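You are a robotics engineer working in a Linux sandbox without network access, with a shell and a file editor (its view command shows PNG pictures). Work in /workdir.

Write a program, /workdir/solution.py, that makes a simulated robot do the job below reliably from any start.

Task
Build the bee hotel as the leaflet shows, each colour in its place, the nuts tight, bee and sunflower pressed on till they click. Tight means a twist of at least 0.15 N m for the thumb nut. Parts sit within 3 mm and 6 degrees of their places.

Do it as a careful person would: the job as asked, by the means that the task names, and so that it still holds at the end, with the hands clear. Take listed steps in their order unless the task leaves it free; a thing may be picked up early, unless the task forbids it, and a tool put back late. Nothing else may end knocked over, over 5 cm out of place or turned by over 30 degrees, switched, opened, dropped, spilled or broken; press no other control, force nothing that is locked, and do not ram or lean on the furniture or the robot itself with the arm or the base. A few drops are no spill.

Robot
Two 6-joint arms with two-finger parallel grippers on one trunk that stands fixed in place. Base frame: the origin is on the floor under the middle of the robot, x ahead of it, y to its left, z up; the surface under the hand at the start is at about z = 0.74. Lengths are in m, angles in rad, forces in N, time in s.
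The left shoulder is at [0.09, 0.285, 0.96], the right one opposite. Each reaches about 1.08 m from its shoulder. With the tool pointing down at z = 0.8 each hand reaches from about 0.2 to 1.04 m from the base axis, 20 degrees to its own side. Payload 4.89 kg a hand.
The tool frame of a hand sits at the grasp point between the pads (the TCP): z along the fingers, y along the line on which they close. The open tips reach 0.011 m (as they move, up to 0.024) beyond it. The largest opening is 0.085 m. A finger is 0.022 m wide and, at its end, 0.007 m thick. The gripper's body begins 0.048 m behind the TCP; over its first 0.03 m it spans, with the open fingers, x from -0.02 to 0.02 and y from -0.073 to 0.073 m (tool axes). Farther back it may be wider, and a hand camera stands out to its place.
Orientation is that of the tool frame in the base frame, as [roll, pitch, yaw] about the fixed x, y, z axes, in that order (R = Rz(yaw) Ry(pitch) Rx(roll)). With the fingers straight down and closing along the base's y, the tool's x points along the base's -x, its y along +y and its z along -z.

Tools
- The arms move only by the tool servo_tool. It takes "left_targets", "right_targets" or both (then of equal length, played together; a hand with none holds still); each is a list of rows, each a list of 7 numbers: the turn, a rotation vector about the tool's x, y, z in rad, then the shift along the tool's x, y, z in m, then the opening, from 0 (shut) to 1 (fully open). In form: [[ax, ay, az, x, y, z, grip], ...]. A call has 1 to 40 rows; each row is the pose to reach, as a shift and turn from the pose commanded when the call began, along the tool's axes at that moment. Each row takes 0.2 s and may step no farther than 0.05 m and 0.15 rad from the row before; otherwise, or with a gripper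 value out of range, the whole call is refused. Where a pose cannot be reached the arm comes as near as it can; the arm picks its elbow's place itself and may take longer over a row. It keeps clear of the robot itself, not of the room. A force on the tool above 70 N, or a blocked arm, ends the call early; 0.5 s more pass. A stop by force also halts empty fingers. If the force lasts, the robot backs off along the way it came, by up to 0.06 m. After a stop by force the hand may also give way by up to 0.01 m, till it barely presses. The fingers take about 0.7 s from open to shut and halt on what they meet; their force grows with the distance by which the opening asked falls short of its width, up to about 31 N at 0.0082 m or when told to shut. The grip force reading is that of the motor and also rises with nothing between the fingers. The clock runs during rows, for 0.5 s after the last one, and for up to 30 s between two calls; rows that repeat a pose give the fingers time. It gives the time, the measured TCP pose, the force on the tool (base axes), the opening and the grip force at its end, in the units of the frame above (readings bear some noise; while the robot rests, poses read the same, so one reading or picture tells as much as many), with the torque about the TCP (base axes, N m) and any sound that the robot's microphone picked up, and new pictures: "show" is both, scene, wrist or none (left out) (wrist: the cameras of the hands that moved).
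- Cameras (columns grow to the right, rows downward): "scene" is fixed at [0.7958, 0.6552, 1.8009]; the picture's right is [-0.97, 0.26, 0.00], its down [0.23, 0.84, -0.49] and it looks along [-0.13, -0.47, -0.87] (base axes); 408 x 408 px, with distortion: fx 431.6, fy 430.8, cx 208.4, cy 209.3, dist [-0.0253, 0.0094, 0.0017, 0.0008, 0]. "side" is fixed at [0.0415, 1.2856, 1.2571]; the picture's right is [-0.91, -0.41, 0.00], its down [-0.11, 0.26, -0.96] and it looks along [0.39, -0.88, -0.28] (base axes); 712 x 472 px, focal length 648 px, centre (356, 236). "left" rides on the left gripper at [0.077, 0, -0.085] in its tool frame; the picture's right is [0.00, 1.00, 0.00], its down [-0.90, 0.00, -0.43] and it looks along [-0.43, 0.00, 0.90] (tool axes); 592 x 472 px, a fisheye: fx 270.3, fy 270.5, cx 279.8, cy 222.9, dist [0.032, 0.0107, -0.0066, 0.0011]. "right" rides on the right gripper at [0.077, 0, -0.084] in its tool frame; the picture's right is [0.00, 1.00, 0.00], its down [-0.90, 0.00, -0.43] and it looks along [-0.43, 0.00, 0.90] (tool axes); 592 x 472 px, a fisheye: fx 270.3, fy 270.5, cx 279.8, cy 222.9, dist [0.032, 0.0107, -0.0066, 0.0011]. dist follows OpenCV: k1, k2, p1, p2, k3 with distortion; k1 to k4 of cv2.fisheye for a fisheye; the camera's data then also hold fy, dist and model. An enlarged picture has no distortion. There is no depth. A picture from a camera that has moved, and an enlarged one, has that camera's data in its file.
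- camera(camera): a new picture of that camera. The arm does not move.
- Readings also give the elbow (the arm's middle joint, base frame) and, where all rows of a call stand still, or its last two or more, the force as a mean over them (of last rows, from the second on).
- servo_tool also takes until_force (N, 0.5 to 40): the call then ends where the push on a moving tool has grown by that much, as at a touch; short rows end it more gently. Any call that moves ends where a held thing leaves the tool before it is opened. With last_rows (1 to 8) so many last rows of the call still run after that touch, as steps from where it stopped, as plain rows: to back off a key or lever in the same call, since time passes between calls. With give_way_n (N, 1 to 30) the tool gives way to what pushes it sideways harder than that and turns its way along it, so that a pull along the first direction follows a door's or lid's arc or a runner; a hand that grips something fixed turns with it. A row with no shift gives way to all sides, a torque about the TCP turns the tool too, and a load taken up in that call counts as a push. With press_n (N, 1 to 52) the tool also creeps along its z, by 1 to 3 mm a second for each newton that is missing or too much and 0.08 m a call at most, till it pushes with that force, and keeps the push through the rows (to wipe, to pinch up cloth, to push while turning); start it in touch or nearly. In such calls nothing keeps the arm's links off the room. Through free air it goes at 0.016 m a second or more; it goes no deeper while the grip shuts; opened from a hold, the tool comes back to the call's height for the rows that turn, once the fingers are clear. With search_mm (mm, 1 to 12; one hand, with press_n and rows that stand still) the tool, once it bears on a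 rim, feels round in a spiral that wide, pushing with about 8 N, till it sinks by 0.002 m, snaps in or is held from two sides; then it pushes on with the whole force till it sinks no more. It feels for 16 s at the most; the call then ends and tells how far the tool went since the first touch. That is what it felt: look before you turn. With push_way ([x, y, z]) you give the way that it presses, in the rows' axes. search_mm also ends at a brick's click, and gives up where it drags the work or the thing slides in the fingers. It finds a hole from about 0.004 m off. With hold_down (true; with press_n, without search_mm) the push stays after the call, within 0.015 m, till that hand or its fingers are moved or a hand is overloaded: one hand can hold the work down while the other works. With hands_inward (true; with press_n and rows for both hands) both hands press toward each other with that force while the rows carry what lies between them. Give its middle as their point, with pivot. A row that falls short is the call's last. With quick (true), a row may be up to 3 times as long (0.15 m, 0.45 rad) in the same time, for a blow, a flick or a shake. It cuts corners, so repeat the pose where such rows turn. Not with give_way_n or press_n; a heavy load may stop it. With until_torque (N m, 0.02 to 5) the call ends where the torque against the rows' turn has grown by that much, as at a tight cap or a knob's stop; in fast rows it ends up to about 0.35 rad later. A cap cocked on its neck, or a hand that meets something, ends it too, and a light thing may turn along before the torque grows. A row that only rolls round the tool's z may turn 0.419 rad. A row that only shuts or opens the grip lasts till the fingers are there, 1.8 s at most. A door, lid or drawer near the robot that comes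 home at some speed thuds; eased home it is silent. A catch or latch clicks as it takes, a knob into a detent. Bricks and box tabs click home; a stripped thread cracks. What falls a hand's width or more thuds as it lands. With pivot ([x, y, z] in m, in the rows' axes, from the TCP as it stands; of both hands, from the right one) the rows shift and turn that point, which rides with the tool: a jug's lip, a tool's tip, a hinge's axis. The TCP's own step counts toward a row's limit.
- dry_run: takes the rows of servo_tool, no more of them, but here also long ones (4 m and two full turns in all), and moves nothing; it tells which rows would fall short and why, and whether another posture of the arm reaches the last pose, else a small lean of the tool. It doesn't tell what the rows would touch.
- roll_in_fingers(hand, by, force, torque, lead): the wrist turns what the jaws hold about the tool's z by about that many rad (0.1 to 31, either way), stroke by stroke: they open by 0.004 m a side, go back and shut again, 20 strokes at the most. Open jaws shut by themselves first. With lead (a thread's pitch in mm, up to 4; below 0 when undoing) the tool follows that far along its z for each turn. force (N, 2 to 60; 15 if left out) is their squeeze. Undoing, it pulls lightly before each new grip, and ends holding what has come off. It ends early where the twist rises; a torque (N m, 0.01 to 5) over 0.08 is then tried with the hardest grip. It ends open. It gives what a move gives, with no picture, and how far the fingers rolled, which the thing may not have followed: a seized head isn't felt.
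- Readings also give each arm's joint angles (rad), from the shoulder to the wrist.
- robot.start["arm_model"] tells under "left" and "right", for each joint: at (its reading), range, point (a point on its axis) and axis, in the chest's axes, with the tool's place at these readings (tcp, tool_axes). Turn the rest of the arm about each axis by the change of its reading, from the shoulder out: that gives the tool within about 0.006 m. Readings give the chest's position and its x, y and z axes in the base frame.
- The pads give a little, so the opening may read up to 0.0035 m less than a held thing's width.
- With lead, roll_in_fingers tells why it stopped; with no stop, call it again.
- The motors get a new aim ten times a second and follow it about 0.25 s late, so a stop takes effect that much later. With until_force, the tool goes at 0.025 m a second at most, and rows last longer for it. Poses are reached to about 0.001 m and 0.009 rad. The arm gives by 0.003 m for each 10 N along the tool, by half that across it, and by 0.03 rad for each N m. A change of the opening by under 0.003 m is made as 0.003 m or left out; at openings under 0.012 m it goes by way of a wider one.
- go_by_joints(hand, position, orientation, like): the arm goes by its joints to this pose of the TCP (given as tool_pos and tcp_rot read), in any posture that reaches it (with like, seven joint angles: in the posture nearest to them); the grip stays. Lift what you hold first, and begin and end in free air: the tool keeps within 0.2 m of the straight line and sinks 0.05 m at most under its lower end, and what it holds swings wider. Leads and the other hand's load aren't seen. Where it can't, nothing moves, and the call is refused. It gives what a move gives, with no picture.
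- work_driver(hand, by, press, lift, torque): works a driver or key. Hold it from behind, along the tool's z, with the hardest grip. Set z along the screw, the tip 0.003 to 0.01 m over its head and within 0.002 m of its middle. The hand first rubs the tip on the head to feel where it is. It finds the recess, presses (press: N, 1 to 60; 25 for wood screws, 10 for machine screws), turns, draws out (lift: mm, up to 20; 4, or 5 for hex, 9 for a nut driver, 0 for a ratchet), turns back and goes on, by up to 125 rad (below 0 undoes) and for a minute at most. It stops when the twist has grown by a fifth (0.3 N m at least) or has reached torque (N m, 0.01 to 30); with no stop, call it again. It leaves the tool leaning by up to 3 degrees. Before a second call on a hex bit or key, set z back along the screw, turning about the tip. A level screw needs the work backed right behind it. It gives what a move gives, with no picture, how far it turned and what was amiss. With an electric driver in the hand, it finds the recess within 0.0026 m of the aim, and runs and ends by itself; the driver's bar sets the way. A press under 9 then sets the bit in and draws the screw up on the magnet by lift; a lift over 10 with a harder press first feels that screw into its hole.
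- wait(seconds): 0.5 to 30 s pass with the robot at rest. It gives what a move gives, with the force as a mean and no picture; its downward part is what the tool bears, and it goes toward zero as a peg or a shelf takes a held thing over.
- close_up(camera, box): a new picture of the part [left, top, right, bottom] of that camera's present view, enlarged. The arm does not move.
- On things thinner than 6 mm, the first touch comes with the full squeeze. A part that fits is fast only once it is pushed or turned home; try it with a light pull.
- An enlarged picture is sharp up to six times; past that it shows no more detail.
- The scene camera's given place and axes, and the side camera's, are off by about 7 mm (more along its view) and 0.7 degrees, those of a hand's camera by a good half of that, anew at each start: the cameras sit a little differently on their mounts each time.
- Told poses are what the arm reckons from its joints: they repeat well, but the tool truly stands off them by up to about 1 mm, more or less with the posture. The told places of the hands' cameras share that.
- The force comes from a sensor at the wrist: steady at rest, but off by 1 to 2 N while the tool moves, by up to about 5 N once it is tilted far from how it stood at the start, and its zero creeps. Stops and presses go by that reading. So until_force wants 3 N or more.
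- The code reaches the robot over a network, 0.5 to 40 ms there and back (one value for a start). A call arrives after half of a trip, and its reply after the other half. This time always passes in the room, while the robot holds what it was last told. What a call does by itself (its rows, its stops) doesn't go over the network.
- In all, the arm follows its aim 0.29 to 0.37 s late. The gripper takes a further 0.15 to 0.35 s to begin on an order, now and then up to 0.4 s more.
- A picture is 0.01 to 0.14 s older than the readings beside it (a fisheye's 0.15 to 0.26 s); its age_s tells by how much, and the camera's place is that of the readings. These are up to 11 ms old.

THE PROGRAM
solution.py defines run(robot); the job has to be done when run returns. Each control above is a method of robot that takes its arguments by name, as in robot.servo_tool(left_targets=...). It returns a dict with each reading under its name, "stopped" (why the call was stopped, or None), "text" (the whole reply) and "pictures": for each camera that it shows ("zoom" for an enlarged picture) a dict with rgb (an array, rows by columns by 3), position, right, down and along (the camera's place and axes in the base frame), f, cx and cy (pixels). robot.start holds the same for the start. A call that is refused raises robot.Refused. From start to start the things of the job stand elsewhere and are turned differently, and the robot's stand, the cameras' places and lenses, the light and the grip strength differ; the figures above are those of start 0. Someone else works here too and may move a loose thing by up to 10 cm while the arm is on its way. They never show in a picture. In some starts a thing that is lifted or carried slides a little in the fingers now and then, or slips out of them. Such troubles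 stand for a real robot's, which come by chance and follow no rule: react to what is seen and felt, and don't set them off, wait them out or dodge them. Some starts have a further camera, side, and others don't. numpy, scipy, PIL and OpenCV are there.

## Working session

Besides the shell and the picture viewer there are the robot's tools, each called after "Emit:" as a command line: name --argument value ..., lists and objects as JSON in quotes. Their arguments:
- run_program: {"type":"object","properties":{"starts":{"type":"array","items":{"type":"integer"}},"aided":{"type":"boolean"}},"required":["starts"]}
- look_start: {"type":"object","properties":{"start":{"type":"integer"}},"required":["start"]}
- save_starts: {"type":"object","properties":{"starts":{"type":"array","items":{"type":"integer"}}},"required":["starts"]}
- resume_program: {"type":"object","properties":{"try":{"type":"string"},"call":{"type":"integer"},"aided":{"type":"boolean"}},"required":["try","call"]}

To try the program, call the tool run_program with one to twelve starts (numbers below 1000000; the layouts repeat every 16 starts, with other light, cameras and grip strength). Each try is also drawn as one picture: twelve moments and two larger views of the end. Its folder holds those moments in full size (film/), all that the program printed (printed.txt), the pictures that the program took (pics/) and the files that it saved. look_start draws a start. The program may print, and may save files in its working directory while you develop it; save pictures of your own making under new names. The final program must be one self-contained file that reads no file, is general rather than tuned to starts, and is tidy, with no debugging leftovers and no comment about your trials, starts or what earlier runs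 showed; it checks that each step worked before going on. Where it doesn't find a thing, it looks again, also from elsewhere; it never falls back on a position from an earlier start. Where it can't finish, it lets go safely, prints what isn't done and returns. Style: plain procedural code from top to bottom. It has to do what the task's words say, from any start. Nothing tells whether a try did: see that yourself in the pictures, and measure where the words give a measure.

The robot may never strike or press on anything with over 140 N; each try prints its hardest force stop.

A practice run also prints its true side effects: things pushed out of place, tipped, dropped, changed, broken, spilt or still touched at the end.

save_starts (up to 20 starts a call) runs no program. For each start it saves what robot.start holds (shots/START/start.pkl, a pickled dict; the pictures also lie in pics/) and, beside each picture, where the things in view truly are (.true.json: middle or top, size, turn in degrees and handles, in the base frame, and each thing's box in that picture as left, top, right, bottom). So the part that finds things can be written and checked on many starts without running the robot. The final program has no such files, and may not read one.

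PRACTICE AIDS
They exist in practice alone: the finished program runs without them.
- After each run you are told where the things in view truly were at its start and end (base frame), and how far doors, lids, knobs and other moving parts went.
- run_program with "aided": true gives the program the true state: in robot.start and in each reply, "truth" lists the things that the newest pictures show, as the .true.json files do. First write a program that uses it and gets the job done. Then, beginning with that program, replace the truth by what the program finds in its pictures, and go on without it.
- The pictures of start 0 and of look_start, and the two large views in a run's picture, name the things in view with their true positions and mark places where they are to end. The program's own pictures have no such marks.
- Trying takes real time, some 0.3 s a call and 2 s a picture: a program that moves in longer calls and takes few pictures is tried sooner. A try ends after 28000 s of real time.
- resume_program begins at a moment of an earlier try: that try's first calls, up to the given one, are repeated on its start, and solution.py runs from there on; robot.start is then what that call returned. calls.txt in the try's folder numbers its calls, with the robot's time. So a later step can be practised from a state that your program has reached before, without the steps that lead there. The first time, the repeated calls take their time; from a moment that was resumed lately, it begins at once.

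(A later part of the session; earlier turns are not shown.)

```bash
cd /workdir; cat dev/src/50_look.py; cat dev/src/70_fit.py
```

```text
# ---------------------------------------------------------------- looking

def wide_picture(hand, reply):
    return prepare(reply['pictures'][hand], hand, tool_of(hand), hands[hand]['opening'], load_of(hands[hand]))


def zoom(hand, points):
    """An enlarged picture of these points."""
    lens = hands[hand]['lens']
    pixels = project(dict(lens, told=tool_of(hand) @ inv(lens['tool']) @ lens['told']), points)
    size = np.array(lens['rgb'].shape[1::-1])
    side = np.clip(np.ptp(pixels, axis=0).max() + 12, 96, 400)
    corner = np.clip((pixels.min(0) + pixels.max(0) - side) / 2, 0, size - side - 1)
    reply = call('close_up', camera=hand, box=[int(v) for v in (*corner, *(corner + side))])
    return prepare(reply['pictures']['zoom'], hand, tool_of(hand), hands[hand]['opening'])


def surroundings(thing, margin):
    points = points_of([thing])[::5]
    return np.vstack([points + [x, y, 0] for x in (-margin, margin) for y in (-margin, margin)])


def survey_pictures():
    """Pictures of the whole table, taken from somewhat different places each time."""
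    link['surveys'] += 1
    shift = polar(35 * (link['surveys'] > 1), 130 * link['surveys'])
    pics = []
    for hand, ys in (('left', (370, 90)), ('right', (-170, -450))):
        stops = [(x, y) for y, xs in zip(ys, ((480, 650, 810), (810, 650, 480))) for x in xs]
        for x, y in stops if hand == 'right' else stops[::-1]:
            goal = frame(x + shift[0], y + shift[1], 1065) @ pointing_down(0, 0.25 if x > 800 else 0)
            while not reaches(hand, goal, 5):
                goal = frame(x=-10) @ goal
            travel(hand, goal, None if load_of(hands[hand]) else FULL_OPENING)
            pics.append(wide_picture(hand, call('camera', camera=hand)))
    return pics


# For a search of the table: the size of a cell, the turns to try in degrees, and the least score.
SEARCHES = {
    'table': (10, [0], 0.4), 'leaflet': (5, range(-12, 13, 2), 0.4), 'board': (4, range(0, 360, 6), 0.22),
    'rack': (3, range(-180, 0, 5), 0.3), 'rim': (2, range(0, 60, 6), 0.45), 'slat': (2, range(0, 180, 6), 0.5),
    'cane': (2, [0], 0.33), 'sunflower': (2, [0], 0.45), 'nut': (2, [0], 0.42), 'bee': (2, range(0, 360, 20), 0.25)}

# What lies on the table, the largest first: kind, colour and how many.
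KIT = (('rim', None, 1), ('rack', 'yellow', 1), ('rack', 'white', 1), ('slat', 'yellow', 3), ('slat', 'white', 3),
       ('cane', 'green', 3), ('cane', 'brown', 1), ('cane', 'beige', 3), ('sunflower', None, 1), ('nut', None, 3),
       ('bee', None, 1))


def table_area():
    x, y = first('table')['pose'][:2, 3]
    return x - 370, x + 340, y - 620, y + 620


def find(pics, thing, area, turns=None, avoid=()):
    """Searches the area for a thing, and tells whether it is there; turns count from its known one."""
    cell, all_turns, least = SEARCHES[thing['kind']]
    yaws = np.radians(all_turns) if turns is None else yaw_of(thing['pose']) + np.radians(turns)
    score, pose = match(pics, thing, area, cell, yaws, avoid=avoid)
    print('  find', name_of(thing), round(score, 2), pose[:2, 3].round(), np.degrees(yaw_of(pose)).round())  # dev
    if score > least:
        thing['pose'] = pose
    return score > least


def find_furniture(pics):
    for kind in ('table', 'leaflet', 'board'):
        thing = first(kind) or new_thing(kind)
        if not find(pics, thing, (550, 1000, -350, 200) if kind == 'table' else table_area()):
            raise Trouble(f'the {kind} was not found')
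        things[:] = others_than(thing) + [thing]


def check_places(pics):
    """Follows the board and the racks, and forgets the parts that are no longer where they were."""
    for thing in list(things):
        if thing['kind'] in ('board', 'rack'):
            find(pics, thing, around(thing['pose'], 130), range(-45, 46, 3))
        elif thing['tries'] > 1 or thing['kind'] in GRIPS and thing['holder'] is None and (
                thing['fallen'] or not find(pics, thing, around(thing['pose'], 6), [0])):
            forget(thing)


def find_parts(pics, untouched=False):
    """Searches the table for the things that are missing; once the work has begun, they may lie any way up."""
    check_places(pics)
    for kind, colour, count in KIT:
        for _ in range(count - len(all_like(kind, colour))):
            thing = new_thing(kind, colour)
            new = [thing] + [new_thing('slat', colour, slot, thing) for slot in RACK_SLOTS if kind == 'rack']
            standing = [other for other in things if other['holder'] is None]
            things.extend(new)
            if not (find(pics, thing, table_area(), avoid=standing) if untouched or kind == 'rack'
                    else any(examine(thing, spot) for spot in stray_spots(pics, thing))):
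                del things[-len(new):]


def spread_views(hand, point, count):
    """Poses from which a hand's camera sees the point, turned and leaning as differently as the arm allows."""
    points, boxes = points_of(resting_things()), gripper_boxes(FULL_OPENING)
    leans = [(0, 0)] + [polar(lean, bearing) for lean in (0.3, 0.55) for bearing in range(0, 360, 45)]
    poses = [twist([*lean, 0, *point]) @ pointing_down(yaw) @ frame(-25, 0, -185)
             for lean in leans for yaw in np.radians(range(0, 360, 45))]
    poses = [pose for pose in poses if reaches(hand, pose, 12) and clearance(hand, pose, boxes, points) > 30]
    traits = np.array([np.r_[2.5 * pose[:2, 2], pose[:2, 0]] for pose in poses])
    chosen = [0] if poses else []
    while 0 < len(chosen) < min(count, len(poses)):
        chosen.append(norm(traits[:, None] - traits[chosen], axis=2).min(1).argmax())
    return sorted((poses[k] for k in chosen), key=lambda pose: posture(hand, pose)[2])


def calibrate(hand):
    """Finds how a hand's camera sits on its mount, from views of the board."""
    board, seen = first('board'), []
    for view in spread_views(hand, board['pose'][:3, 3] + 30 * UP, 6):
        travel(hand, view, FULL_OPENING)
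        pic = zoom(hand, surroundings(board, 6))
        yaws = yaw_of(board['pose']) + np.radians(range(-6, 7, 2))
        pose = match([pic], board, around(board['pose'], 25), 1.5, yaws)[1]
        pose, share, hits = measure([pic], board, pose, [.03, .03, .05, 8, 8, 15], (5, 4, 3, 2, 1, 0.6))
        print('  view share %.2f hits %d' % (share, hits))  # dev
        if share > 0.55 and hits > 200:
            seen.append(observe(pic, board, pose, 0.6))
    if len(seen) < 3:
        raise Trouble(f'the {hand} camera did not see the board well')

    def all_misses(change):
        """The change holds twists of the board and of the camera, and the arm's own error in each view."""
        return np.concatenate([misses(one, frame(*shift) @ board['pose'] @ twist(change[:6]),
                                      one['pic']['told'] @ twist(change[6:12]))
                               for one, shift in zip(seen, change[12:].reshape(-1, 3))])

    slack = [.001, .001, .1, 20, 20, 1, .01, .01, .01, 4, 4, 8] + [0.4] * 3 * len(seen)
    change = np.zeros(len(slack))
    for noise in (8, 3, 1):
        change = solve(all_misses, change, slack, noise)
    print('calibrated', hand, len(seen), change[6:9].round(4), change[9:12].round(2), change[:6].round(3), np.median(abs(all_misses(change))).round(3), abs(change[12:]).max().round(2))  # dev
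    if np.median(abs(all_misses(change))) > 0.4 or abs(change[12:]).max() > 2.2:
        raise Trouble('the views of the board do not agree')
    camera_error[hand] = twist(change[6:12])
    board['pose'] = board['pose'] @ twist(change[:6])
    table_height[hand] = board['pose'][2, 3]


# The turns, in degrees from the known one, that are tried when a part is looked at closely.
CLOSE_TURNS = {'cane': [0], 'nut': [0], 'slat': range(-6, 7, 2), 'board': range(-6, 7, 2),
               'sunflower': range(-18, 18, 4), 'bee': range(0, 360, 8),
               'rim': [a + b for a in range(0, 360, 60) for b in range(-6, 7, 3)]}


def locate(hand, thing, radius):
    """Measures a resting part that should lie within the radius of its known place."""
    pic = zoom(hand, surroundings(thing, radius))
    known = pose_of(thing)
    base = known[2, 3] - table_height[hand]
    base = RACK_SLOTS[0][2, 3] if thing['holder'] else base if base > 4 else 0.0
    turns = np.radians(CLOSE_TURNS[thing['kind']])
    turning = len(turns) > 1
    score, pose = match([pic], thing, around(known, radius), 1.0, yaw_of(known) + turns, base)
    guesses = [pose, frame(*known[:2, 3], pose[2, 3], yaw_of(pose))]
    if thing['kind'] == 'bee':
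        guesses.append(pose @ frame(yaw=np.pi))
    spans = [0, 0, 0.06 * turning, 12 if thing['kind'] == 'slat' else 3, 3, 0]
    fits = [measure([pic], thing, search(pic, thing, guess, spans), [0, 0, 0.1 * turning, 2, 2, 0.15])
            for guess in guesses]
    pose, share, hits = max(fits, key=lambda one: one[1])
    print('  shares', np.round([one[1] for one in fits], 2), end='')  # dev
    print('  locate', name_of(thing), 'score %.2f share %.2f hits %d' % (score, share, hits), (pose - known)[:3, 3].round(2), np.degrees(wrapped(yaw_of(pose) - yaw_of(known))).round(1))  # dev
    if share < (0.5 if score > 0.4 else 0.85) or hits < 15:
        dev_show(pic, 'locate failed')  # dev
        raise Missing(f'the {name_of(thing)} is not where it was')
    set_pose(thing, pose)
    dev_show(pic, 'locate')  # dev


def measure_stand(hand, stand):
    """Measures where a rack, or the board with all that is fitted to it, stands now."""
    pic = zoom(hand, surroundings(stand, 3))
    pose = search(pic, stand, stand['pose'], [0, 0, 0.15, 12, 12, 0])
    pose, share, hits = measure([pic], stand, pose, [.002, .002, .03, 3, 3, 0.7], (1.5, 1.0, 1.0))
    print('  %s share %%.2f hits %%d' % stand['kind'].replace('board', 'hotel') % (share, hits), (pose - stand['pose'])[:3, 3].round(2), np.degrees(wrapped(yaw_of(pose) - yaw_of(stand['pose']))).round(2), pose[:2, 2].round(4))  # dev
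    if share < 0.66 or hits < 40:
        dev_show(pic, 'hotel failed')  # dev
        raise Missing(f'the {name_of(stand)} is not where it was')
    stand['pose'] = frame(*pose[:3, 3], yaw_of(pose))
    dev_show(pic, 'hotel')  # dev


def measure_in_hand(hand, thing):
    """Measures how a part sits between the pads, where it may have slid or turned."""
    pic = zoom(hand, surroundings(thing, 4))
    axes = tool_of(hand) @ frame(z=fingertip_reach(hands[hand]['opening']) - 6)
    thing['pose'][1, 3] = inv(thing['plan']['grasp'])[1, 3] + (inv(tool_of(hand)) @ pic['told'])[1, 3]
    sag = 0.02 if thing['kind'] == 'rim' else 0.004
    for spans in ([0, 0.15, 0, 6, 1.5, 6], [0, 0.5, 0, 14, 0.8, 14]):
        pose = search(pic, thing, pose_of(thing), spans, axes)
        pose, share, hits = measure([pic], thing, pose, [sag, .03, .006, 1, .5, 1], axes=axes)
        change = inv(axes) @ pose @ inv(pose_of(thing)) @ axes  # dev
        print('  in hand share %.2f hits %d' % (share, hits), change[:3, 3].round(2), Rotation.from_matrix(change[:3, :3]).as_rotvec().round(4))  # dev
        if share > 0.7 and hits > 15:
            set_pose(thing, pose)
            dev_show(pic, 'inhand')  # dev
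            return True
    dev_show(pic, 'inhand failed')  # dev
    return False


def height_over_place(hand, thing):
    """Measures how far a part on the board stands above its place; gives None where it is not seen."""
    pic = zoom(hand, surroundings(thing, 8))
    known = pose_of(thing)
    fits = [measure([pic], thing, search(pic, thing, known, [0, 0, 0, 1.5, 1.5, rise]), [.01, .01, .01, .7, .7, 2])
            for rise in (3, 25)]
    pose, share, hits = max(fits, key=lambda one: one[1])
    print('  fitted share %.2f hits %d' % (share, hits), (inv(known) @ pose)[:3, 3].round(2), np.round([one[1] for one in fits], 2))  # dev
    dev_show(pic, 'fitted')  # dev
    return pose[2, 3] - known[2, 3] if share > 0.6 and hits > 15 else None


# ---------------------------------------------------------------- fitting a part

# For each kind: the height over its place at which it begins to fit, and how near it must come in the fingers.
FITS = {'cane': (30, 24), 'slat': (10, 5), 'rim': (18, 2.5), 'nut': (9, 7.3), 'sunflower': (6, 3), 'bee': (6, 3)}
TIGHT = 0.2                  # N m at the wrist: the twist asked for, and a margin for the sensor's noise
THREAD_PITCH = 1.0
ROUND_A_NUT = GRIPS['nut']['width'] + GRIPS['nut']['spare']    # the opening at which the fingers turn freely


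def put_in_place(hand, thing, place):
    """Carries a part over its place and lowers it in; where it sticks, it looks and tries again."""
    board = first('board')
    mouth, near_enough = FITS[thing['kind']]
    height = CARRY_HEIGHT - 8 - place[2, 3]
    tool = tool_for(thing, board['pose'] @ place)
    if not (reaches(hand, tool, -4) and reaches(hand, raised(tool, height), -4)):
        set_down(hand, thing)
        raise Trouble(f'the {name_of(thing)} has to be taken anew')
    travel(hand, raised(tool, height))
    for offset in ((0, 0), (0, 0), polar(0.9, 0), polar(0.9, 120), polar(0.9, 240)):
        if not grips(hand, thing):
            raise Trouble(f'the {name_of(thing)} slipped out')
        measure_in_hand(hand, thing)
        measure_stand(hand, board)
        left = lower(hand, thing, board['pose'] @ frame(*offset) @ place, 66 if thing['colour'] == 'white' else mouth,
                     release_height(thing) or -2.5)
        if left < near_enough:
            thing.update(holder=board, pose=place)
            return
        move(hand, raised(tool_of(hand), 9), 3.0)
    raise Trouble(f'the {name_of(thing)} does not go in')


def press(hand, force):
    play(hand, [tool_of(hand)] * 12, press_n=force, push_way=[float(v) for v in -tool_of(hand)[2, :3]])


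def push_home(hand, thing, force):
    """Presses on a part with the shut fingertips, and returns how far it then stands above its place."""
    tool = pose_of(thing) @ thing['plan']['grasp']
    lowest_tip = np.array([-11 * np.sign(round(tool[2, 0], 1)), 0, fingertip_reach(0)])
    spot = raised(pose_of(thing) @ thing['plan']['seat'], GRIPS[thing['kind']]['top'])
    tool[:3, 3] += spot[:3, 3] - carried(tool, lowest_tip)
    travel(hand, raised(tool, 35), 0.0)
    touched = move(hand, raised(tool, -5), 2.0, until_force=5)['stopped']
    if touched:
        press(hand, force)
    height = tool_of(hand)[2, 3] - tool[2, 3]
    print('  pushed', bool(touched), round(height, 2), hands[hand]['force'])  # dev
    move(hand, raised(tool_of(hand), 25), 5.0)
    if not touched:
        forget(thing)
        raise Missing(f'the {name_of(thing)} is not in its place')
    return height


def check_seated(hand, thing):
    height = height_over_place(hand, thing)
    if (height is None or height > 1.8) and push_home(hand, thing, 10) > 2.2:
        raise Trouble(f'the {name_of(thing)} does not go home')


def check_clicked(hand, thing):
    for force in (25, 40, None):
        if 'snap' in link['heard'] or 'click' in link['heard']:
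            return
        if force:
            push_home(hand, thing, force)
    raise Trouble(f'the {name_of(thing)} does not click')


def turn_wrist(hand, angle, step, **options):
    """Turns the wrist about the line of the fingers; an angle above 0 screws a nut on."""
    count = int(np.ceil(abs(angle) / step))
    rows = [[0, 0, float(angle * (k + 1) / count), 0, 0, 0, hands[hand]['asked'] / FULL_OPENING] for k in range(count)]
    return call('servo_tool', **{hand + '_targets': rows}, **options)


def tool_on_nut(hand, nut, wrist_roll, height):
    upright = frame(*raised(pose_of(nut), height)[:3, 3])
    return upright @ grasp_at('nut', frame(yaw=posture(hand, upright @ pointing_down())[0] + wrist_roll), 0)


def free_rolls(hand, nut):
    """The widest range over which the wrist can roll above a nut with the hand clear of all that stands around."""
    points = points_of([thing for thing in resting_things() if thing['holder'] is None and thing['kind'] != 'board'])
    blocked = [-2.9] + [angle for angle in np.arange(-2.7, 2.8, 0.2)
                        if clearance(hand, tool_on_nut(hand, nut, angle, 0), gripper_boxes(40), points) < 12] + [2.9]
    widest = np.diff(blocked).argmax()
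    return blocked[widest] + 0.2, blocked[widest + 1] - 0.2


def start_thread(hand, nut):
    """Gives a nut that rests on the tip of its stud a first part turn, so that it stays on."""
    stud = frame(*pose_of(nut)[:3, 3])
    angle = np.clip(posture(hand, tool_of(hand))[2] - free_rolls(hand, nut)[0], 0.1, 1.5)
    play(hand, [stud @ frame(yaw=-a) @ inv(stud) @ tool_of(hand) for a in np.linspace(0, angle, 13)], press_n=3)


def screw_on(hand, nut, height):
    """Spins a nut down in strokes, then turns it on in small steps, and tells whether the twist got high enough.

    The hand presses down as it turns, so that the hotel does not turn along on the table."""
    low, high = free_rolls(hand, nut)
    stroke, idle, twists = max(0.4, high - low - 0.8), [], []
    for _ in range(12):
        reply = move(hand, tool_on_nut(hand, nut, high, max(height, 0.0)), 4.0, until_force=6)
        idle.append(reply[hand + '_torque'][2])
        if not reply['stopped']:
            set_opening(hand, 0)
        if not grips(hand, nut):
            raise Trouble('the fingers did not get hold of the nut')
        print('  stroke %.1f h %.1f z %.1f idle %.2f' % (stroke, height, (tool_of(hand) - tool_on_nut(hand, nut, high, 0))[2, 3], idle[-1]), end='')  # dev
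        reply = turn_wrist(hand, stroke, 0.4, press_n=7, until_torque=0.1)
        print(' -> roll %.2f T %.2f z %.1f' % (posture(hand, tool_of(hand))[2], reply[hand + '_torque'][2], (tool_of(hand) - tool_on_nut(hand, nut, high, 0))[2, 3]), hands[hand]['force'], reply['time_s'])  # dev
        if reply['stopped']:
            break
        set_opening(hand, ROUND_A_NUT)
        turn_wrist(hand, -stroke, 0.4)
        height -= stroke / (2 * np.pi) * THREAD_PITCH
    else:
        return False
    for _ in range(8):
        twists.append(turn_wrist(hand, 0.1, 0.1, press_n=8)[hand + '_torque'][2] - np.mean(idle))
        if sum(reading >= TIGHT for reading in twists) == 2:
            break
    print('  twists', np.round(twists, 2), 'z %.1f' % (tool_of(hand) - tool_on_nut(hand, nut, high, 0))[2, 3])  # dev
    return sum(reading >= TIGHT for reading in twists) == 2


def tighten(hand, nut):
    """Screws a nut on until it is tight, and sees that it then lies on the rim."""
    tight = False
    for _ in range(7):
        travel(hand, tool_on_nut(hand, nut, free_rolls(hand, nut)[1], 32), ROUND_A_NUT)
        measure_stand(hand, first('board'))
        height = height_over_place(hand, nut)
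        if height is None:
            forget(nut)
            raise Missing('the nut is not on its stud')
        if tight and height < 2.5:
            return
        tight = screw_on(hand, nut, height)
        let_go(hand, nut)
    raise Trouble('the nut does not get tight')


def rests_in(thing, place):
    """Whether a loose part stands in this place of the board, though it may not be home yet."""
    offset = inv(first('board')['pose'] @ place) @ pose_of(thing)
    askew = min(abs(wrapped(yaw_of(offset) - turn)) for turn in GRIPS[thing['kind']]['turns'])
    return (thing['holder'] is None and norm(offset[:2, 3]) < 3 and offset[2, 3] < FITS[thing['kind']][0] - 1
            and (askew < 0.08 or thing['kind'] in ('cane', 'nut')))


def fit(kind, colour, place):
    """Goes on with a step of the leaflet from where it stands, and tells whether it is done."""
    board = first('board')
    if any(thing['fallen'] for thing in things):
        stand_up_one()
        return False
    parts = [thing for thing in all_like(kind, colour) if not thing['done']]
    if not parts:
        raise Missing(f'no {name_of(new_thing(kind, colour))} is to be seen')
    for thing in parts:
        if link['plan'] and rests_in(thing, place):
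            thing.update(holder=board, pose=place @ frame(yaw=link['plan']['turn']), plan=link['plan'])
    thing = next((one for one in parts if one['holder'] and one['holder']['kind'] != 'rack'), None)
    if thing is None:
        if not within_reach(board['pose']) and not any(rim['done'] for rim in all_like('rim', None)):
            draw_board_nearer()
            return False
        plan = link['plan'] = plan_for(parts, place)
        thing = plan['thing']
        if not take_hold(plan):
            return False
        lift(plan)
        if not plan['direct']:
            set_down(plan['hand'], thing)
            return False
    hand, snaps_on = thing['plan']['hand'], kind in ('sunflower', 'bee')
    if thing['holder'] is not board:
        link['heard'] = ''
        put_in_place(hand, thing, place @ frame(yaw=thing['plan']['turn']))
        if kind == 'nut':
            start_thread(hand, thing)
        if snaps_on:
            press(hand, 20)
        let_go(hand, thing)
    if snaps_on:
        check_clicked(hand, thing)
    if kind == 'nut':
        tighten(hand, thing)
    else:
        check_seated(hand, thing)
    thing['done'] = True
    return True
```

```bash
cd /workdir; cat dev/src/20_vision.py; cat dev/src/80_run.py; cat dev/reg.py
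```

```text
# ---------------------------------------------------------------- pictures

# Ranges of lightness, red over green and blue over green, as logarithms against the table top.
COLOURS = {
    'table': ((-0.9, 0.6), (-0.05, 0.05), (-0.06, 0.06)),
    'green': ((-1.6, 0.6), (-1.0, -0.07), (-2.0, -0.14)),
    'teal': ((-1.2, 0.6), (-2.0, -0.17), (0.02, 1.0)),
    'beige': ((-0.75, 0.6), (0.0, 0.21), (-0.42, -0.14)),
    'wood': ((-0.8, 0.6), (0.035, 0.2), (-0.32, -0.05)),
    'brown': ((-2.0, -0.5), (0.11, 1.0), (-0.42, 0.1)),
    'yellow': ((-1.3, 0.9), (0.02, 0.6), (-3.0, -0.45)),
    'white': ((-0.7, 0.9), (-0.13, 0.04), (0.05, 0.3)),
    'glare': ((0.2, 3.0), (-0.35, 0.1), (-0.6, 0.03)),
    'black': ((-5.0, -0.75), (-0.4, 0.13), (-0.3, 0.5)),
}
SOFTNESS = (0.25, 0.05, 0.06)

camera_error = {hand: np.eye(4) for hand in HANDS}    # true camera pose in the frame of the told one
table_tint = {}                                       # the table's hue as each camera sees it
table_height = {hand: 740.0 for hand in HANDS}        # as each arm reckons it


def fingertip_reach(opening):
    """How far the fingertips stand beyond the TCP; the fingers swing on 57 mm links."""
    return np.sqrt(57.1 ** 2 - (opening / 2 - 4.9) ** 2) - 32.5


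def gripper_boxes(opening):
    """The hand as boxes (x0, x1, y0, y1, z0, z1) in the tool frame, from the two pads back to the wrist."""
    tip, y = fingertip_reach(opening), opening / 2
    finger = [(11, y, y + 7, tip - 38, tip), (8, y, y + 13, tip - 38, tip - 6), (13, y, y + 19, tip - 44, tip - 34),
              (15, y, y + 32, tip - 60, tip - 42), (20, min(y, 10), min(y + 48, 70), tip - 76, tip - 56)]
    return np.array([[-x, x, *sorted((side * y0, side * y1)), z0, z1]
                     for x, y0, y1, z0, z1 in finger for side in (1, -1)]
                    + [[-20, 20, -72, 72, -100, -48], [-42, 42, -44, 44, -190, -96], [-60, 60, -60, 60, -310, -180],
                       [62, 99, -14, 14, -118, -81], [-56, -30, -17, 17, -122, -79]])


def camera_pose(pic):
    return pic['told'] @ camera_error[pic['hand']]


def project(pic, points, camera=None):
    q = carried(inv(camera_pose(pic) if camera is None else camera), points)
    off_axis = np.hypot(q[:, 0], q[:, 1]) + 1e-9
    angle = np.arctan2(off_axis, q[:, 2])
    return q[:, :2] * (lens_radius(pic, angle) / off_axis)[:, None] * pic['focal'] + pic['centre']


def lens_radius(pic, angle):
    if pic['fisheye'] is None:
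        return np.tan(np.minimum(angle, 1.5))
    return angle * np.polyval([*pic['fisheye'][::-1], 1], np.minimum(angle, 1.5) ** 2)


def sight_lines(pic, pixels):
    """Unit vectors, in the base frame, along which these pixels look."""
    flat = (pixels - pic['centre']) / pic['focal']
    radius = norm(flat, axis=1) + 1e-9
    angles = np.linspace(0, 1.45, 400)
    angle = np.interp(radius, lens_radius(pic, angles), angles)
    return np.c_[flat * (np.sin(angle) / radius)[:, None], np.cos(angle)] @ camera_pose(pic)[:3, :3].T


def sample(image, pixels):
    return cv2.remap(image, pixels.astype(np.float32), None, cv2.INTER_LINEAR)


def prepare(raw, hand, tool, opening, load=()):
    """A hand camera's picture with its geometry, the part that the gripper leaves clear, and its tints."""
    u, _, vt = np.linalg.svd(np.c_[raw['right'], raw['down'], raw['along']])
    told = frame(*np.array(raw['position']) * 1000)
    told[:3, :3] = u @ vt
    pic = dict(hand=hand, told=told, tool=tool, centre=np.array([raw['cx'], raw['cy']]),
               focal=np.array([raw['f'], raw.get('fy', raw['f'])]),
               fisheye=raw['dist'] if raw.get('model') == 'fisheye' else None,
               rgb=cv2.GaussianBlur(raw['rgb'].astype(np.float32), (0, 0), 0.8))
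    height, width = raw['rgb'].shape[:2]
    grid = np.stack(np.meshgrid(np.arange(2, width, 4), np.arange(2, height, 4)), -1)
    rays = sight_lines(pic, grid.reshape(-1, 2))
    eye = camera_pose(pic)[:3, 3]
    boxes = [dict(faces=np.c_[np.vstack([np.eye(3), -np.eye(3)]), np.r_[-box[1::2], box[::2]]])
             for box in gripper_boxes(opening)[:11]]
    clear = ~hidden(eye + 400 * rays, eye, tool, boxes, 1.0)
    for thing in load:
        clear &= ~hidden(eye + 400 * rays, eye, pose_of(thing), SHAPES[thing['kind']]['bodies'], 5.0)
    if pic['fisheye'] is not None:
        clear &= rays @ told[:3, 2] > np.cos(1.03)
    small = cv2.erode(clear.reshape(grid.shape[:2]).astype(np.float32), np.ones((3, 3)))
    pic['clear'] = cv2.resize(small, (width, height))
    logs = np.log(pic['rgb'] + 8)
    tints = np.dstack([logs[..., 1], logs[..., 0] - logs[..., 1], logs[..., 2] - logs[..., 1]])
    seen = tints[2::4, 2::4].reshape(-1, 3)[clear]
    if hand not in table_tint:
        table_tint[hand] = np.median(tints[2::4, 2::4].reshape(-1, 3)[clear & (rays[:, 2] < -0.85)], axis=0)[1:]
    hue = table_tint[hand]
    for _ in range(3):
        bare = (norm(seen[:, 1:] - hue, axis=1) < 0.045) & (seen[:, 0] > np.percentile(seen[:, 0], 90) - 0.7)
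        if bare.sum() > 200:
            hue = np.median(seen[bare, 1:], axis=0)
    lightness = np.percentile(seen[bare, 0], 60) if bare.sum() > 200 else np.percentile(seen[:, 0], 85)
    pic['tints'] = cv2.split((tints - np.r_[lightness, hue]).astype(np.float32))
    return pic


def share_of(pic, colour):
    """For each pixel, from 0 to 1, how far it has this colour."""
    share = 1.0
    for tint, (low, high), soft in zip(pic['tints'], COLOURS[colour], SOFTNESS):
        share = share * np.clip(np.minimum(tint - low, high - tint) / soft + 0.5, 0, 1)
    return share


# ---------------------------------------------------------------- finding things by their colours

def paint_of(thing):
    """The colours of a thing, and of what rests in it, as (colour, weight, points in its frame)."""
    marks = []
    for one in [thing] + load_of(thing):
        place = np.eye(4) if one is thing else one['pose']
        for colour, weight, outline, z in SHAPES[one['kind']]['paint']:
            points = at_height(outline, z)
            points = along(points, 2)[0] if len(outline) < 10 else points
            marks.append((one['colour'] if colour == 'own' else colour, weight, carried(place, points)))
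    total = sum(weight for _, weight, _ in marks if weight > 0)
    return [(colour, weight / total, points) for colour, weight, points in marks]


def plan_view(pics, shares, z, xs, ys):
    """A map, on the level z above the table, merged from each picture's share of a colour."""
    knots = [np.linspace(axis[0], axis[-1], len(axis) // 5 + 2) for axis in (xs, ys)]
    among_knots = np.dstack(np.meshgrid(np.linspace(0, len(knots[1]) - 1, len(ys)),
                                        np.linspace(0, len(knots[0]) - 1, len(xs))))
    total, weights = 0.0, 1e-3
    for pic, share in zip(pics, shares):
        points = np.stack(np.meshgrid(*knots, [table_height[pic['hand']] + z], indexing='ij'), -1).reshape(-1, 3)
        steepness = (pic['told'][2, 3] - points[:, 2]) / norm(points - pic['told'][:3, 3], axis=1)
        at_knots = np.c_[project(pic, points), steepness ** 4].reshape(len(knots[0]), -1, 3)
        at_cells = sample(at_knots.astype(np.float32), among_knots)
        weight = sample(pic['clear'], at_cells[..., :2]) * at_cells[..., 2]
        total, weights = total + weight * sample(share, at_cells[..., :2]), weights + weight
    return total / weights


def match(pics, thing, area, cell, yaws, base=0.0, avoid=()):
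    """The upright pose, with its middle within the area, at which the thing's colours fit best."""
    marks = paint_of(thing)
    half = int(max(norm(points[:, :2], axis=1).max() for _, _, points in marks) / cell) + 1
    xs = np.arange(area[0] - half * cell, area[1] + (half + 1) * cell, cell)
    ys = np.arange(area[2] - half * cell, area[3] + (half + 1) * cell, cell)
    layers = {}
    for colour, weight, points in marks:
        layers.setdefault((colour, round(points[:, 2].mean() + base)), []).append((weight, points))
    maps = {(colour, z): plan_view(pics, (share_of(pic, colour) for pic in pics), z, xs, ys) for colour, z in layers}
    xs, ys = xs[half:-half], ys[half:-half]
    taken = np.zeros((len(xs), len(ys)), np.uint8)
    for other in avoid:
        for one in SHAPES[other['kind']]['bodies']:
            corners = (carried(pose_of(other), one['corners'])[:, :2] - [xs[0], ys[0]]) / cell
            cv2.fillConvexPoly(taken, cv2.convexHull(corners[:, ::-1].round().astype(np.int32)), 1)
    taken = cv2.dilate(taken, np.ones((3, 3), np.uint8), iterations=max(1, int(7 / cell)))
    best = -np.inf, None
    for yaw in yaws:
        score = -9.0 * taken
        for key, parts in layers.items():
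            kernel = np.zeros((2 * half + 1, 2 * half + 1), np.float32)
            for weight, points in parts:
                cells = (carried(frame(yaw=yaw), points)[:, :2] / cell).round().astype(int) + half
                np.add.at(kernel, (cells[:, 0], cells[:, 1]), weight / len(points))
            score = score + cv2.matchTemplate(maps[key], kernel, cv2.TM_CCORR)
        i, j = np.unravel_index(score.argmax(), score.shape)
        if score[i, j] > best[0]:
            best = float(score[i, j]), frame(xs[i], ys[j], table_height[pics[0]['hand']] + base, yaw)
    return best


def around(pose, radius):
    return pose[0, 3] - radius, pose[0, 3] + radius, pose[1, 3] - radius, pose[1, 3] + radius


# ---------------------------------------------------------------- measuring things by their edges

def edges_facing(shape, eye):
    """Points on those edges of a shape that are turned toward the eye, and their directions."""
    found = [along(line, 3) for line in shape['lines']]
    for outline, z0, z1 in shape['walls']:
        sides = np.roll(outline, -1, 0) - outline
        facing = (sides[:, ::-1] * [1, -1] * (eye[:2] - outline)).sum(1) > 0
        for z, sign in ((z0, 1), (z1, -1)):
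            points, ways = along(at_height(outline, z), 3)
            shown = sign * (ways[:, 1::-1] * [1, -1] * (eye - points)[:, :2]).sum(1) * (eye[2] - z) > 0
            found.append((points[shown], ways[shown]))
        for corner in outline[facing != np.roll(facing, 1)]:
            zs = np.arange(z0 + 1.5, z1 - 1, 2.5)
            if norm(eye[:2] - corner) > 0.15 * abs(eye[2]):
                found.append((np.c_[np.tile(corner, (len(zs), 1)), zs], np.tile(UP, (len(zs), 1))))
    return (np.vstack(part) for part in zip(*found))


def edges_in_view(pic, thing, pose):
    """The edges of a thing, and of the parts fitted to it, that the picture should show, in the thing's frame."""
    eye = camera_pose(pic)[:3, 3]
    places = [pose if one is thing else pose @ one['pose'] if one['holder'] is thing else pose_of(one)
              for one in things]
    nearby = [(one, place) for one, place in zip(things, places) if norm(place[:2, 3] - pose[:2, 3]) < 260]
    found = []
    for one, place in nearby:
        if one is thing or one['holder'] is thing and one['done']:
            points, ways = edges_facing(SHAPES[one['kind']], carried(inv(place), eye))
            points, ways = carried(place, points), ways @ place[:3, :3].T
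            keep = sample(pic['clear'], project(pic, points)[None])[0] > 0.99
            for other, other_place in nearby:
                margin = -0.3 if other is one else 0.3 if other is one['holder'] else 1.2
                keep[keep] = ~hidden(points[keep], eye, other_place, SHAPES[other['kind']]['bodies'], margin)
            found.append((carried(inv(pose), points[keep]), ways[keep] @ pose[:3, :3]))
    return (np.vstack(part) for part in zip(*found))


def edge_pixels(pic, pose, points, ways):
    """Where edge points appear, the direction across the edge at each, and the pixels to a mm."""
    pixels = project(pic, carried(pose, points))
    lengthwise = project(pic, carried(pose, points + 0.1 * ways)) - pixels
    across = lengthwise[:, ::-1] * [1, -1] / (norm(lengthwise, axis=1, keepdims=True) + 1e-12)
    return pixels, across, pic['focal'][0] / norm(carried(pose, points).mean(0) - pic['told'][:3, 3])


def edge_gaps(pic):
    """For eight directions, each pixel's distance from the nearest edge that faces that way."""
    if 'gaps' not in pic:
        smooth = cv2.GaussianBlur(pic['rgb'], (0, 0), 1.0)
        dx, dy = (cv2.Sobel(smooth, cv2.CV_32F, *way, scale=4) for way in ((1, 0), (0, 1)))
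        channel = np.hypot(dx, dy).argmax(2)[..., None]
        dx, dy = (np.take_along_axis(slope, channel, 2)[..., 0] for slope in (dx, dy))
        level = max(20.0, 2.5 * float(np.percentile(np.hypot(dx, dy), 35)))
        edges = cv2.Canny(dx.astype(np.int16), dy.astype(np.int16), level, 1.6 * level, L2gradient=True) > 0
        facing = np.arctan2(dy, dx)
        blanks = (~edges | (abs(np.sin(facing - a)) > 0.33) for a in np.arange(8) * np.pi / 8)
        pic['gaps'] = np.array([cv2.distanceTransform(np.uint8(blank), cv2.DIST_L2, 3) for blank in blanks])
    return pic['gaps']


def search(pic, thing, guess, spans, axes=None):
    """Tries all twists within the spans, and gives the pose whose edges lie best on the picture's."""
    axes = guess if axes is None else axes
    points, ways = edges_in_view(pic, thing, guess)
    if len(points) < 8:
        return guess
    points, ways = points[::len(points) // 120 + 1], ways[::len(points) // 120 + 1]
    _, across, scale = edge_pixels(pic, guess, points, ways)
    facing = np.round(np.arctan2(across[:, 1], across[:, 0]) * 8 / np.pi).astype(int) % 8
    local, gaps = carried(inv(axes) @ guess, points), edge_gaps(pic)
    steps = [0.8 / norm(local, axis=1).max()] * 3 + [0.7] * 3
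    values = [np.arange(-(span // step), span // step + 1) * step for span, step in zip(spans, steps)]
    turns, shifts = (np.stack(np.meshgrid(*part), -1).reshape(-1, 3) for part in (values[:3], values[3:]))
    best = -np.inf, None
    for turn in turns:
        moved = (carried(twist([*turn, 0, 0, 0]), local) + shifts[:, None]).reshape(-1, 3)
        pixels = project(pic, carried(axes, moved)).round().clip(0, np.array(gaps.shape[:0:-1]) - 1).astype(int)
        gap = gaps[np.tile(facing, len(shifts)), pixels[:, 1], pixels[:, 0]].clip(0, 99).reshape(len(shifts), -1)
        changes = np.c_[np.tile(turn, (len(shifts), 1)), shifts]
        score = np.exp(-0.5 * (gap / max(1.2, 0.45 * scale)) ** 2).mean(1)
        score -= 0.03 * norm(changes / np.maximum(spans, 1e-6), axis=1)
        if score.max() > best[0]:
            best = score.max(), changes[score.argmax()]
    return axes @ twist(best[1]) @ inv(axes) @ guess


def observe(pic, thing, pose, window):
    """Looks across each expected edge, window mm to both sides, for the sharpest change of colour."""
    points, ways = edges_in_view(pic, thing, pose)
    if len(points) == 0:
        return dict(pic=pic, points=points, pixels=np.zeros((0, 2)), across=np.zeros((0, 2)), expected=0, scale=1.0)
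    pixels, across, scale = edge_pixels(pic, pose, points, ways)
    lengthwise = across[:, ::-1] * [-1, 1]
    width = max(2.0, window * scale)
    steps = np.arange(-max(width, 7) - 1, max(width, 7) + 1.01, 0.5)
    lines = pixels[:, None] + across[:, None] * steps[:, None]
    profile = sum(sample(pic['rgb'], lines + lengthwise[:, None] * shift) for shift in (-1.5, 0, 1.5)) / 3
    change = norm(profile[:, 2:] - profile[:, :-2], axis=2)
    before, here, after = change[:, :-2], change[:, 1:-1], change[:, 2:]
    peaks = here * (here >= before) * (here >= after) * (abs(steps[2:-2]) <= width)
    k = np.arange(len(points)), np.argmax(np.sqrt(peaks) * np.exp(-0.5 * (steps[2:-2] / width) ** 2), axis=1)
    offset = steps[2:-2][k[1]] + 0.25 * (before - after)[k] / np.minimum((before - 2 * here + after)[k], -1e-6)
    good = peaks[k] > max(2.0, 2.2 * np.percentile(change, 20))
    return dict(pic=pic, points=points[good], pixels=(pixels + across * offset[:, None])[good],
                across=across[good], expected=len(points), scale=scale)


def misses(seen, pose, camera=None):
    """How far, in mm, the observed edges lie from where this pose puts them."""
    pixels = project(seen['pic'], carried(pose, seen['points']), camera)
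    return ((pixels - seen['pixels']) * seen['across']).sum(1) / seen['scale']


def solve(residuals, start, slack, noise):
    """Robust least squares for a correction whose parts are each expected within their slack of 0."""
    slack = np.array(slack, float)
    free = slack > 0

    def spread(x):
        full = np.zeros(len(slack))
        full[free] = x * slack[free]
        return full

    x = start[free] / slack[free]
    for _ in range(3):
        r = residuals(spread(x)) / noise
        slope = np.array([residuals(spread(x + 1e-3 * unit)) / noise - r for unit in np.eye(len(x))]).T / 1e-3
        step = np.zeros(len(x))
        for _ in range(6):
            weighted = slope.T * 0.5 / (1 + (r + slope @ step) ** 2)
            step = -np.linalg.solve(weighted @ slope + np.eye(len(x)), weighted @ r + x)
        x = x + step
    return spread(x)


def measure(pics, thing, guess, slack, windows=(1.2, 0.8, 0.5), axes=None):
    """Fits a thing's edges. The correction is a twist in the given axes, or in the thing's own.

    Returns the pose, and the share and the number of the expected edge points that were found there."""
    axes = guess if axes is None else axes
    six = np.zeros(6)

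    def posed(change):
        return axes @ twist(change) @ inv(axes) @ guess

    for window in windows:
        seen = [observe(pic, thing, posed(six), window) for pic in pics]
        if sum(len(one['points']) for one in seen) < 8:
            return guess, 0.0, 0
        six = solve(lambda change: np.concatenate([misses(one, posed(change)) for one in seen]),
                    six, slack, max(0.2, window / 3))
    hits = sum(int((abs(misses(one, posed(six))) < 0.7 * max(windows[-1], 1 / one['scale'])).sum()) for one in seen)
    return posed(six), hits / sum(one['expected'] for one in seen), hits


# ---------------------------------------------------------------- the job

def begin(robot):
    link['robot'] = robot
    take_readings(robot.start)
    for hand, state in hands.items():
        first_joint = robot.start['arm_model'][hand]['point'][0]
        state['shoulder'] = 1000 * (np.array(robot.start['chest position']) + first_joint)
        state['lens'] = wide_picture(hand, robot.start)


def look_round():
    pics = survey_pictures()
    find_furniture(pics)
    for hand in HANDS[::-1]:
        calibrate(hand)
    find_parts(pics, untouched=True)
    return True


def free_hands():
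    """Takes both hands up out of the work, and tells whether a part has slipped out of one."""
    slipped = False
    for hand, state in hands.items():
        for thing in load_of(state):
            set_opening(hand, 0)
            if not grips(hand, thing):
                forget(thing)
                slipped = True
        if state['asked'] == 0 and not load_of(state):
            set_opening(hand, state['opening'] + LETTING_GO)
        move(hand, at_carry_height(hand, tool_of(hand), boxes_with_load(hand)), 8.0)
    return slipped


def persist(action, *arguments):
    """Repeats an action until it is done; after any failure it frees the hands and, if need be, looks round again."""
    trouble, look_again = None, False
    for _ in range(20):
        try:
            if trouble:
                look_again |= free_hands()
            if look_again:
                find_parts(survey_pictures())
            trouble, look_again = None, False
            if action(*arguments):
                return
        except Exception as new_trouble:
            trouble = new_trouble
            if not isinstance(trouble, Trouble): import traceback; print('Trouble: BUG', traceback.format_exc())  # dev
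            look_again |= isinstance(trouble, Missing)
            print(f'Trouble: {trouble}.')
            dev_save()  # dev
    raise Trouble(trouble or 'the step makes no headway')


def withdraw(hand):
    """Stands what a hand still holds on the table, and takes the hand away from the work."""
    try:
        for thing in load_of(hands[hand]):
            set_down(hand, thing)
        park(hand)
    except Trouble as trouble:
        print(f'The {hand} hand stays where it is: {trouble}.')


def run(robot):
    begin(robot)
    steps = list(STEPS)
    try:
        persist(look_round)
        while steps:
            dev_save()  # dev
            persist(fit, *steps[0])
            steps.pop(0)
        print('The bee hotel is built.')
    except Trouble as trouble:
        print(f'Stopped, as {trouble}. Not done:', ', '.join(name_of(new_thing(*step[:2])) for step in steps))
        with contextlib.suppress(Trouble):
            free_hands()
    for hand in HANDS:
        withdraw(hand)
import sys, re, time
exec(open('/workdir/dev/lib2.py').read())
dev_show = lambda *a: None
mode, pat, kinds = sys.argv[1], sys.argv[2], sys.argv[3]
for f in sorted(glob.glob('/workdir/runs/%s*/log.txt' % pat)):
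    run_ = f.split('/')[-2]; L = open(f).read().split('\n'); kind = None
    for i, l in enumerate(L):
        if l.startswith(('pick', 'pinch')): kind = re.search('cane|slat|rim|nut|sunflower|bee|board', l).group(0)
        if (' ' + mode + ' ') in l and 'share' in l and '(v' in L[i + 1] and re.match(kinds, kind or ''):
            n = int(re.search(r'v(\d+)', L[i + 1]).group(1))
            D = dev_load('/workdir/runs/%s/p%03d.pkl' % (run_, n)); pic = prepare(D['raw'], D['hand'], D['tool'], D['opening'])
            zoom = lambda *a: pic
            tip = carried(D['tool'], np.array([0, 0, 50.]))
            cands = [t for t in things if t['kind'] == kind and not t['done']]
            if mode == 'fitted': cands = [t for t in cands if t['holder'] is first('board')]
            if mode == 'in hand': cands = load_of(hands[D['hand']])
            thing = first('board') if mode == 'hotel' else min(cands, key=lambda t: norm(pose_of(t)[:2, 3] - tip[:2]))
            out = []; print = lambda *a, **k: out.append(' '.join(map(str, a)))
            try:
                if mode == 'locate': locate(D['hand'], thing, 12 if '(v' not in L[i - 1] else 4)
                elif mode == 'fitted': height_over_place(D['hand'], thing)
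                elif mode == 'hotel': measure_stand(D['hand'], thing)
                else: measure_in_hand(D['hand'], thing)
            except Trouble as e: out.append('FAIL')
            builtins.print(run_, n, kind, 'old', re.search(r'share (\d\S+)', l).group(1), '|', ' '.join(out), flush=True)
```

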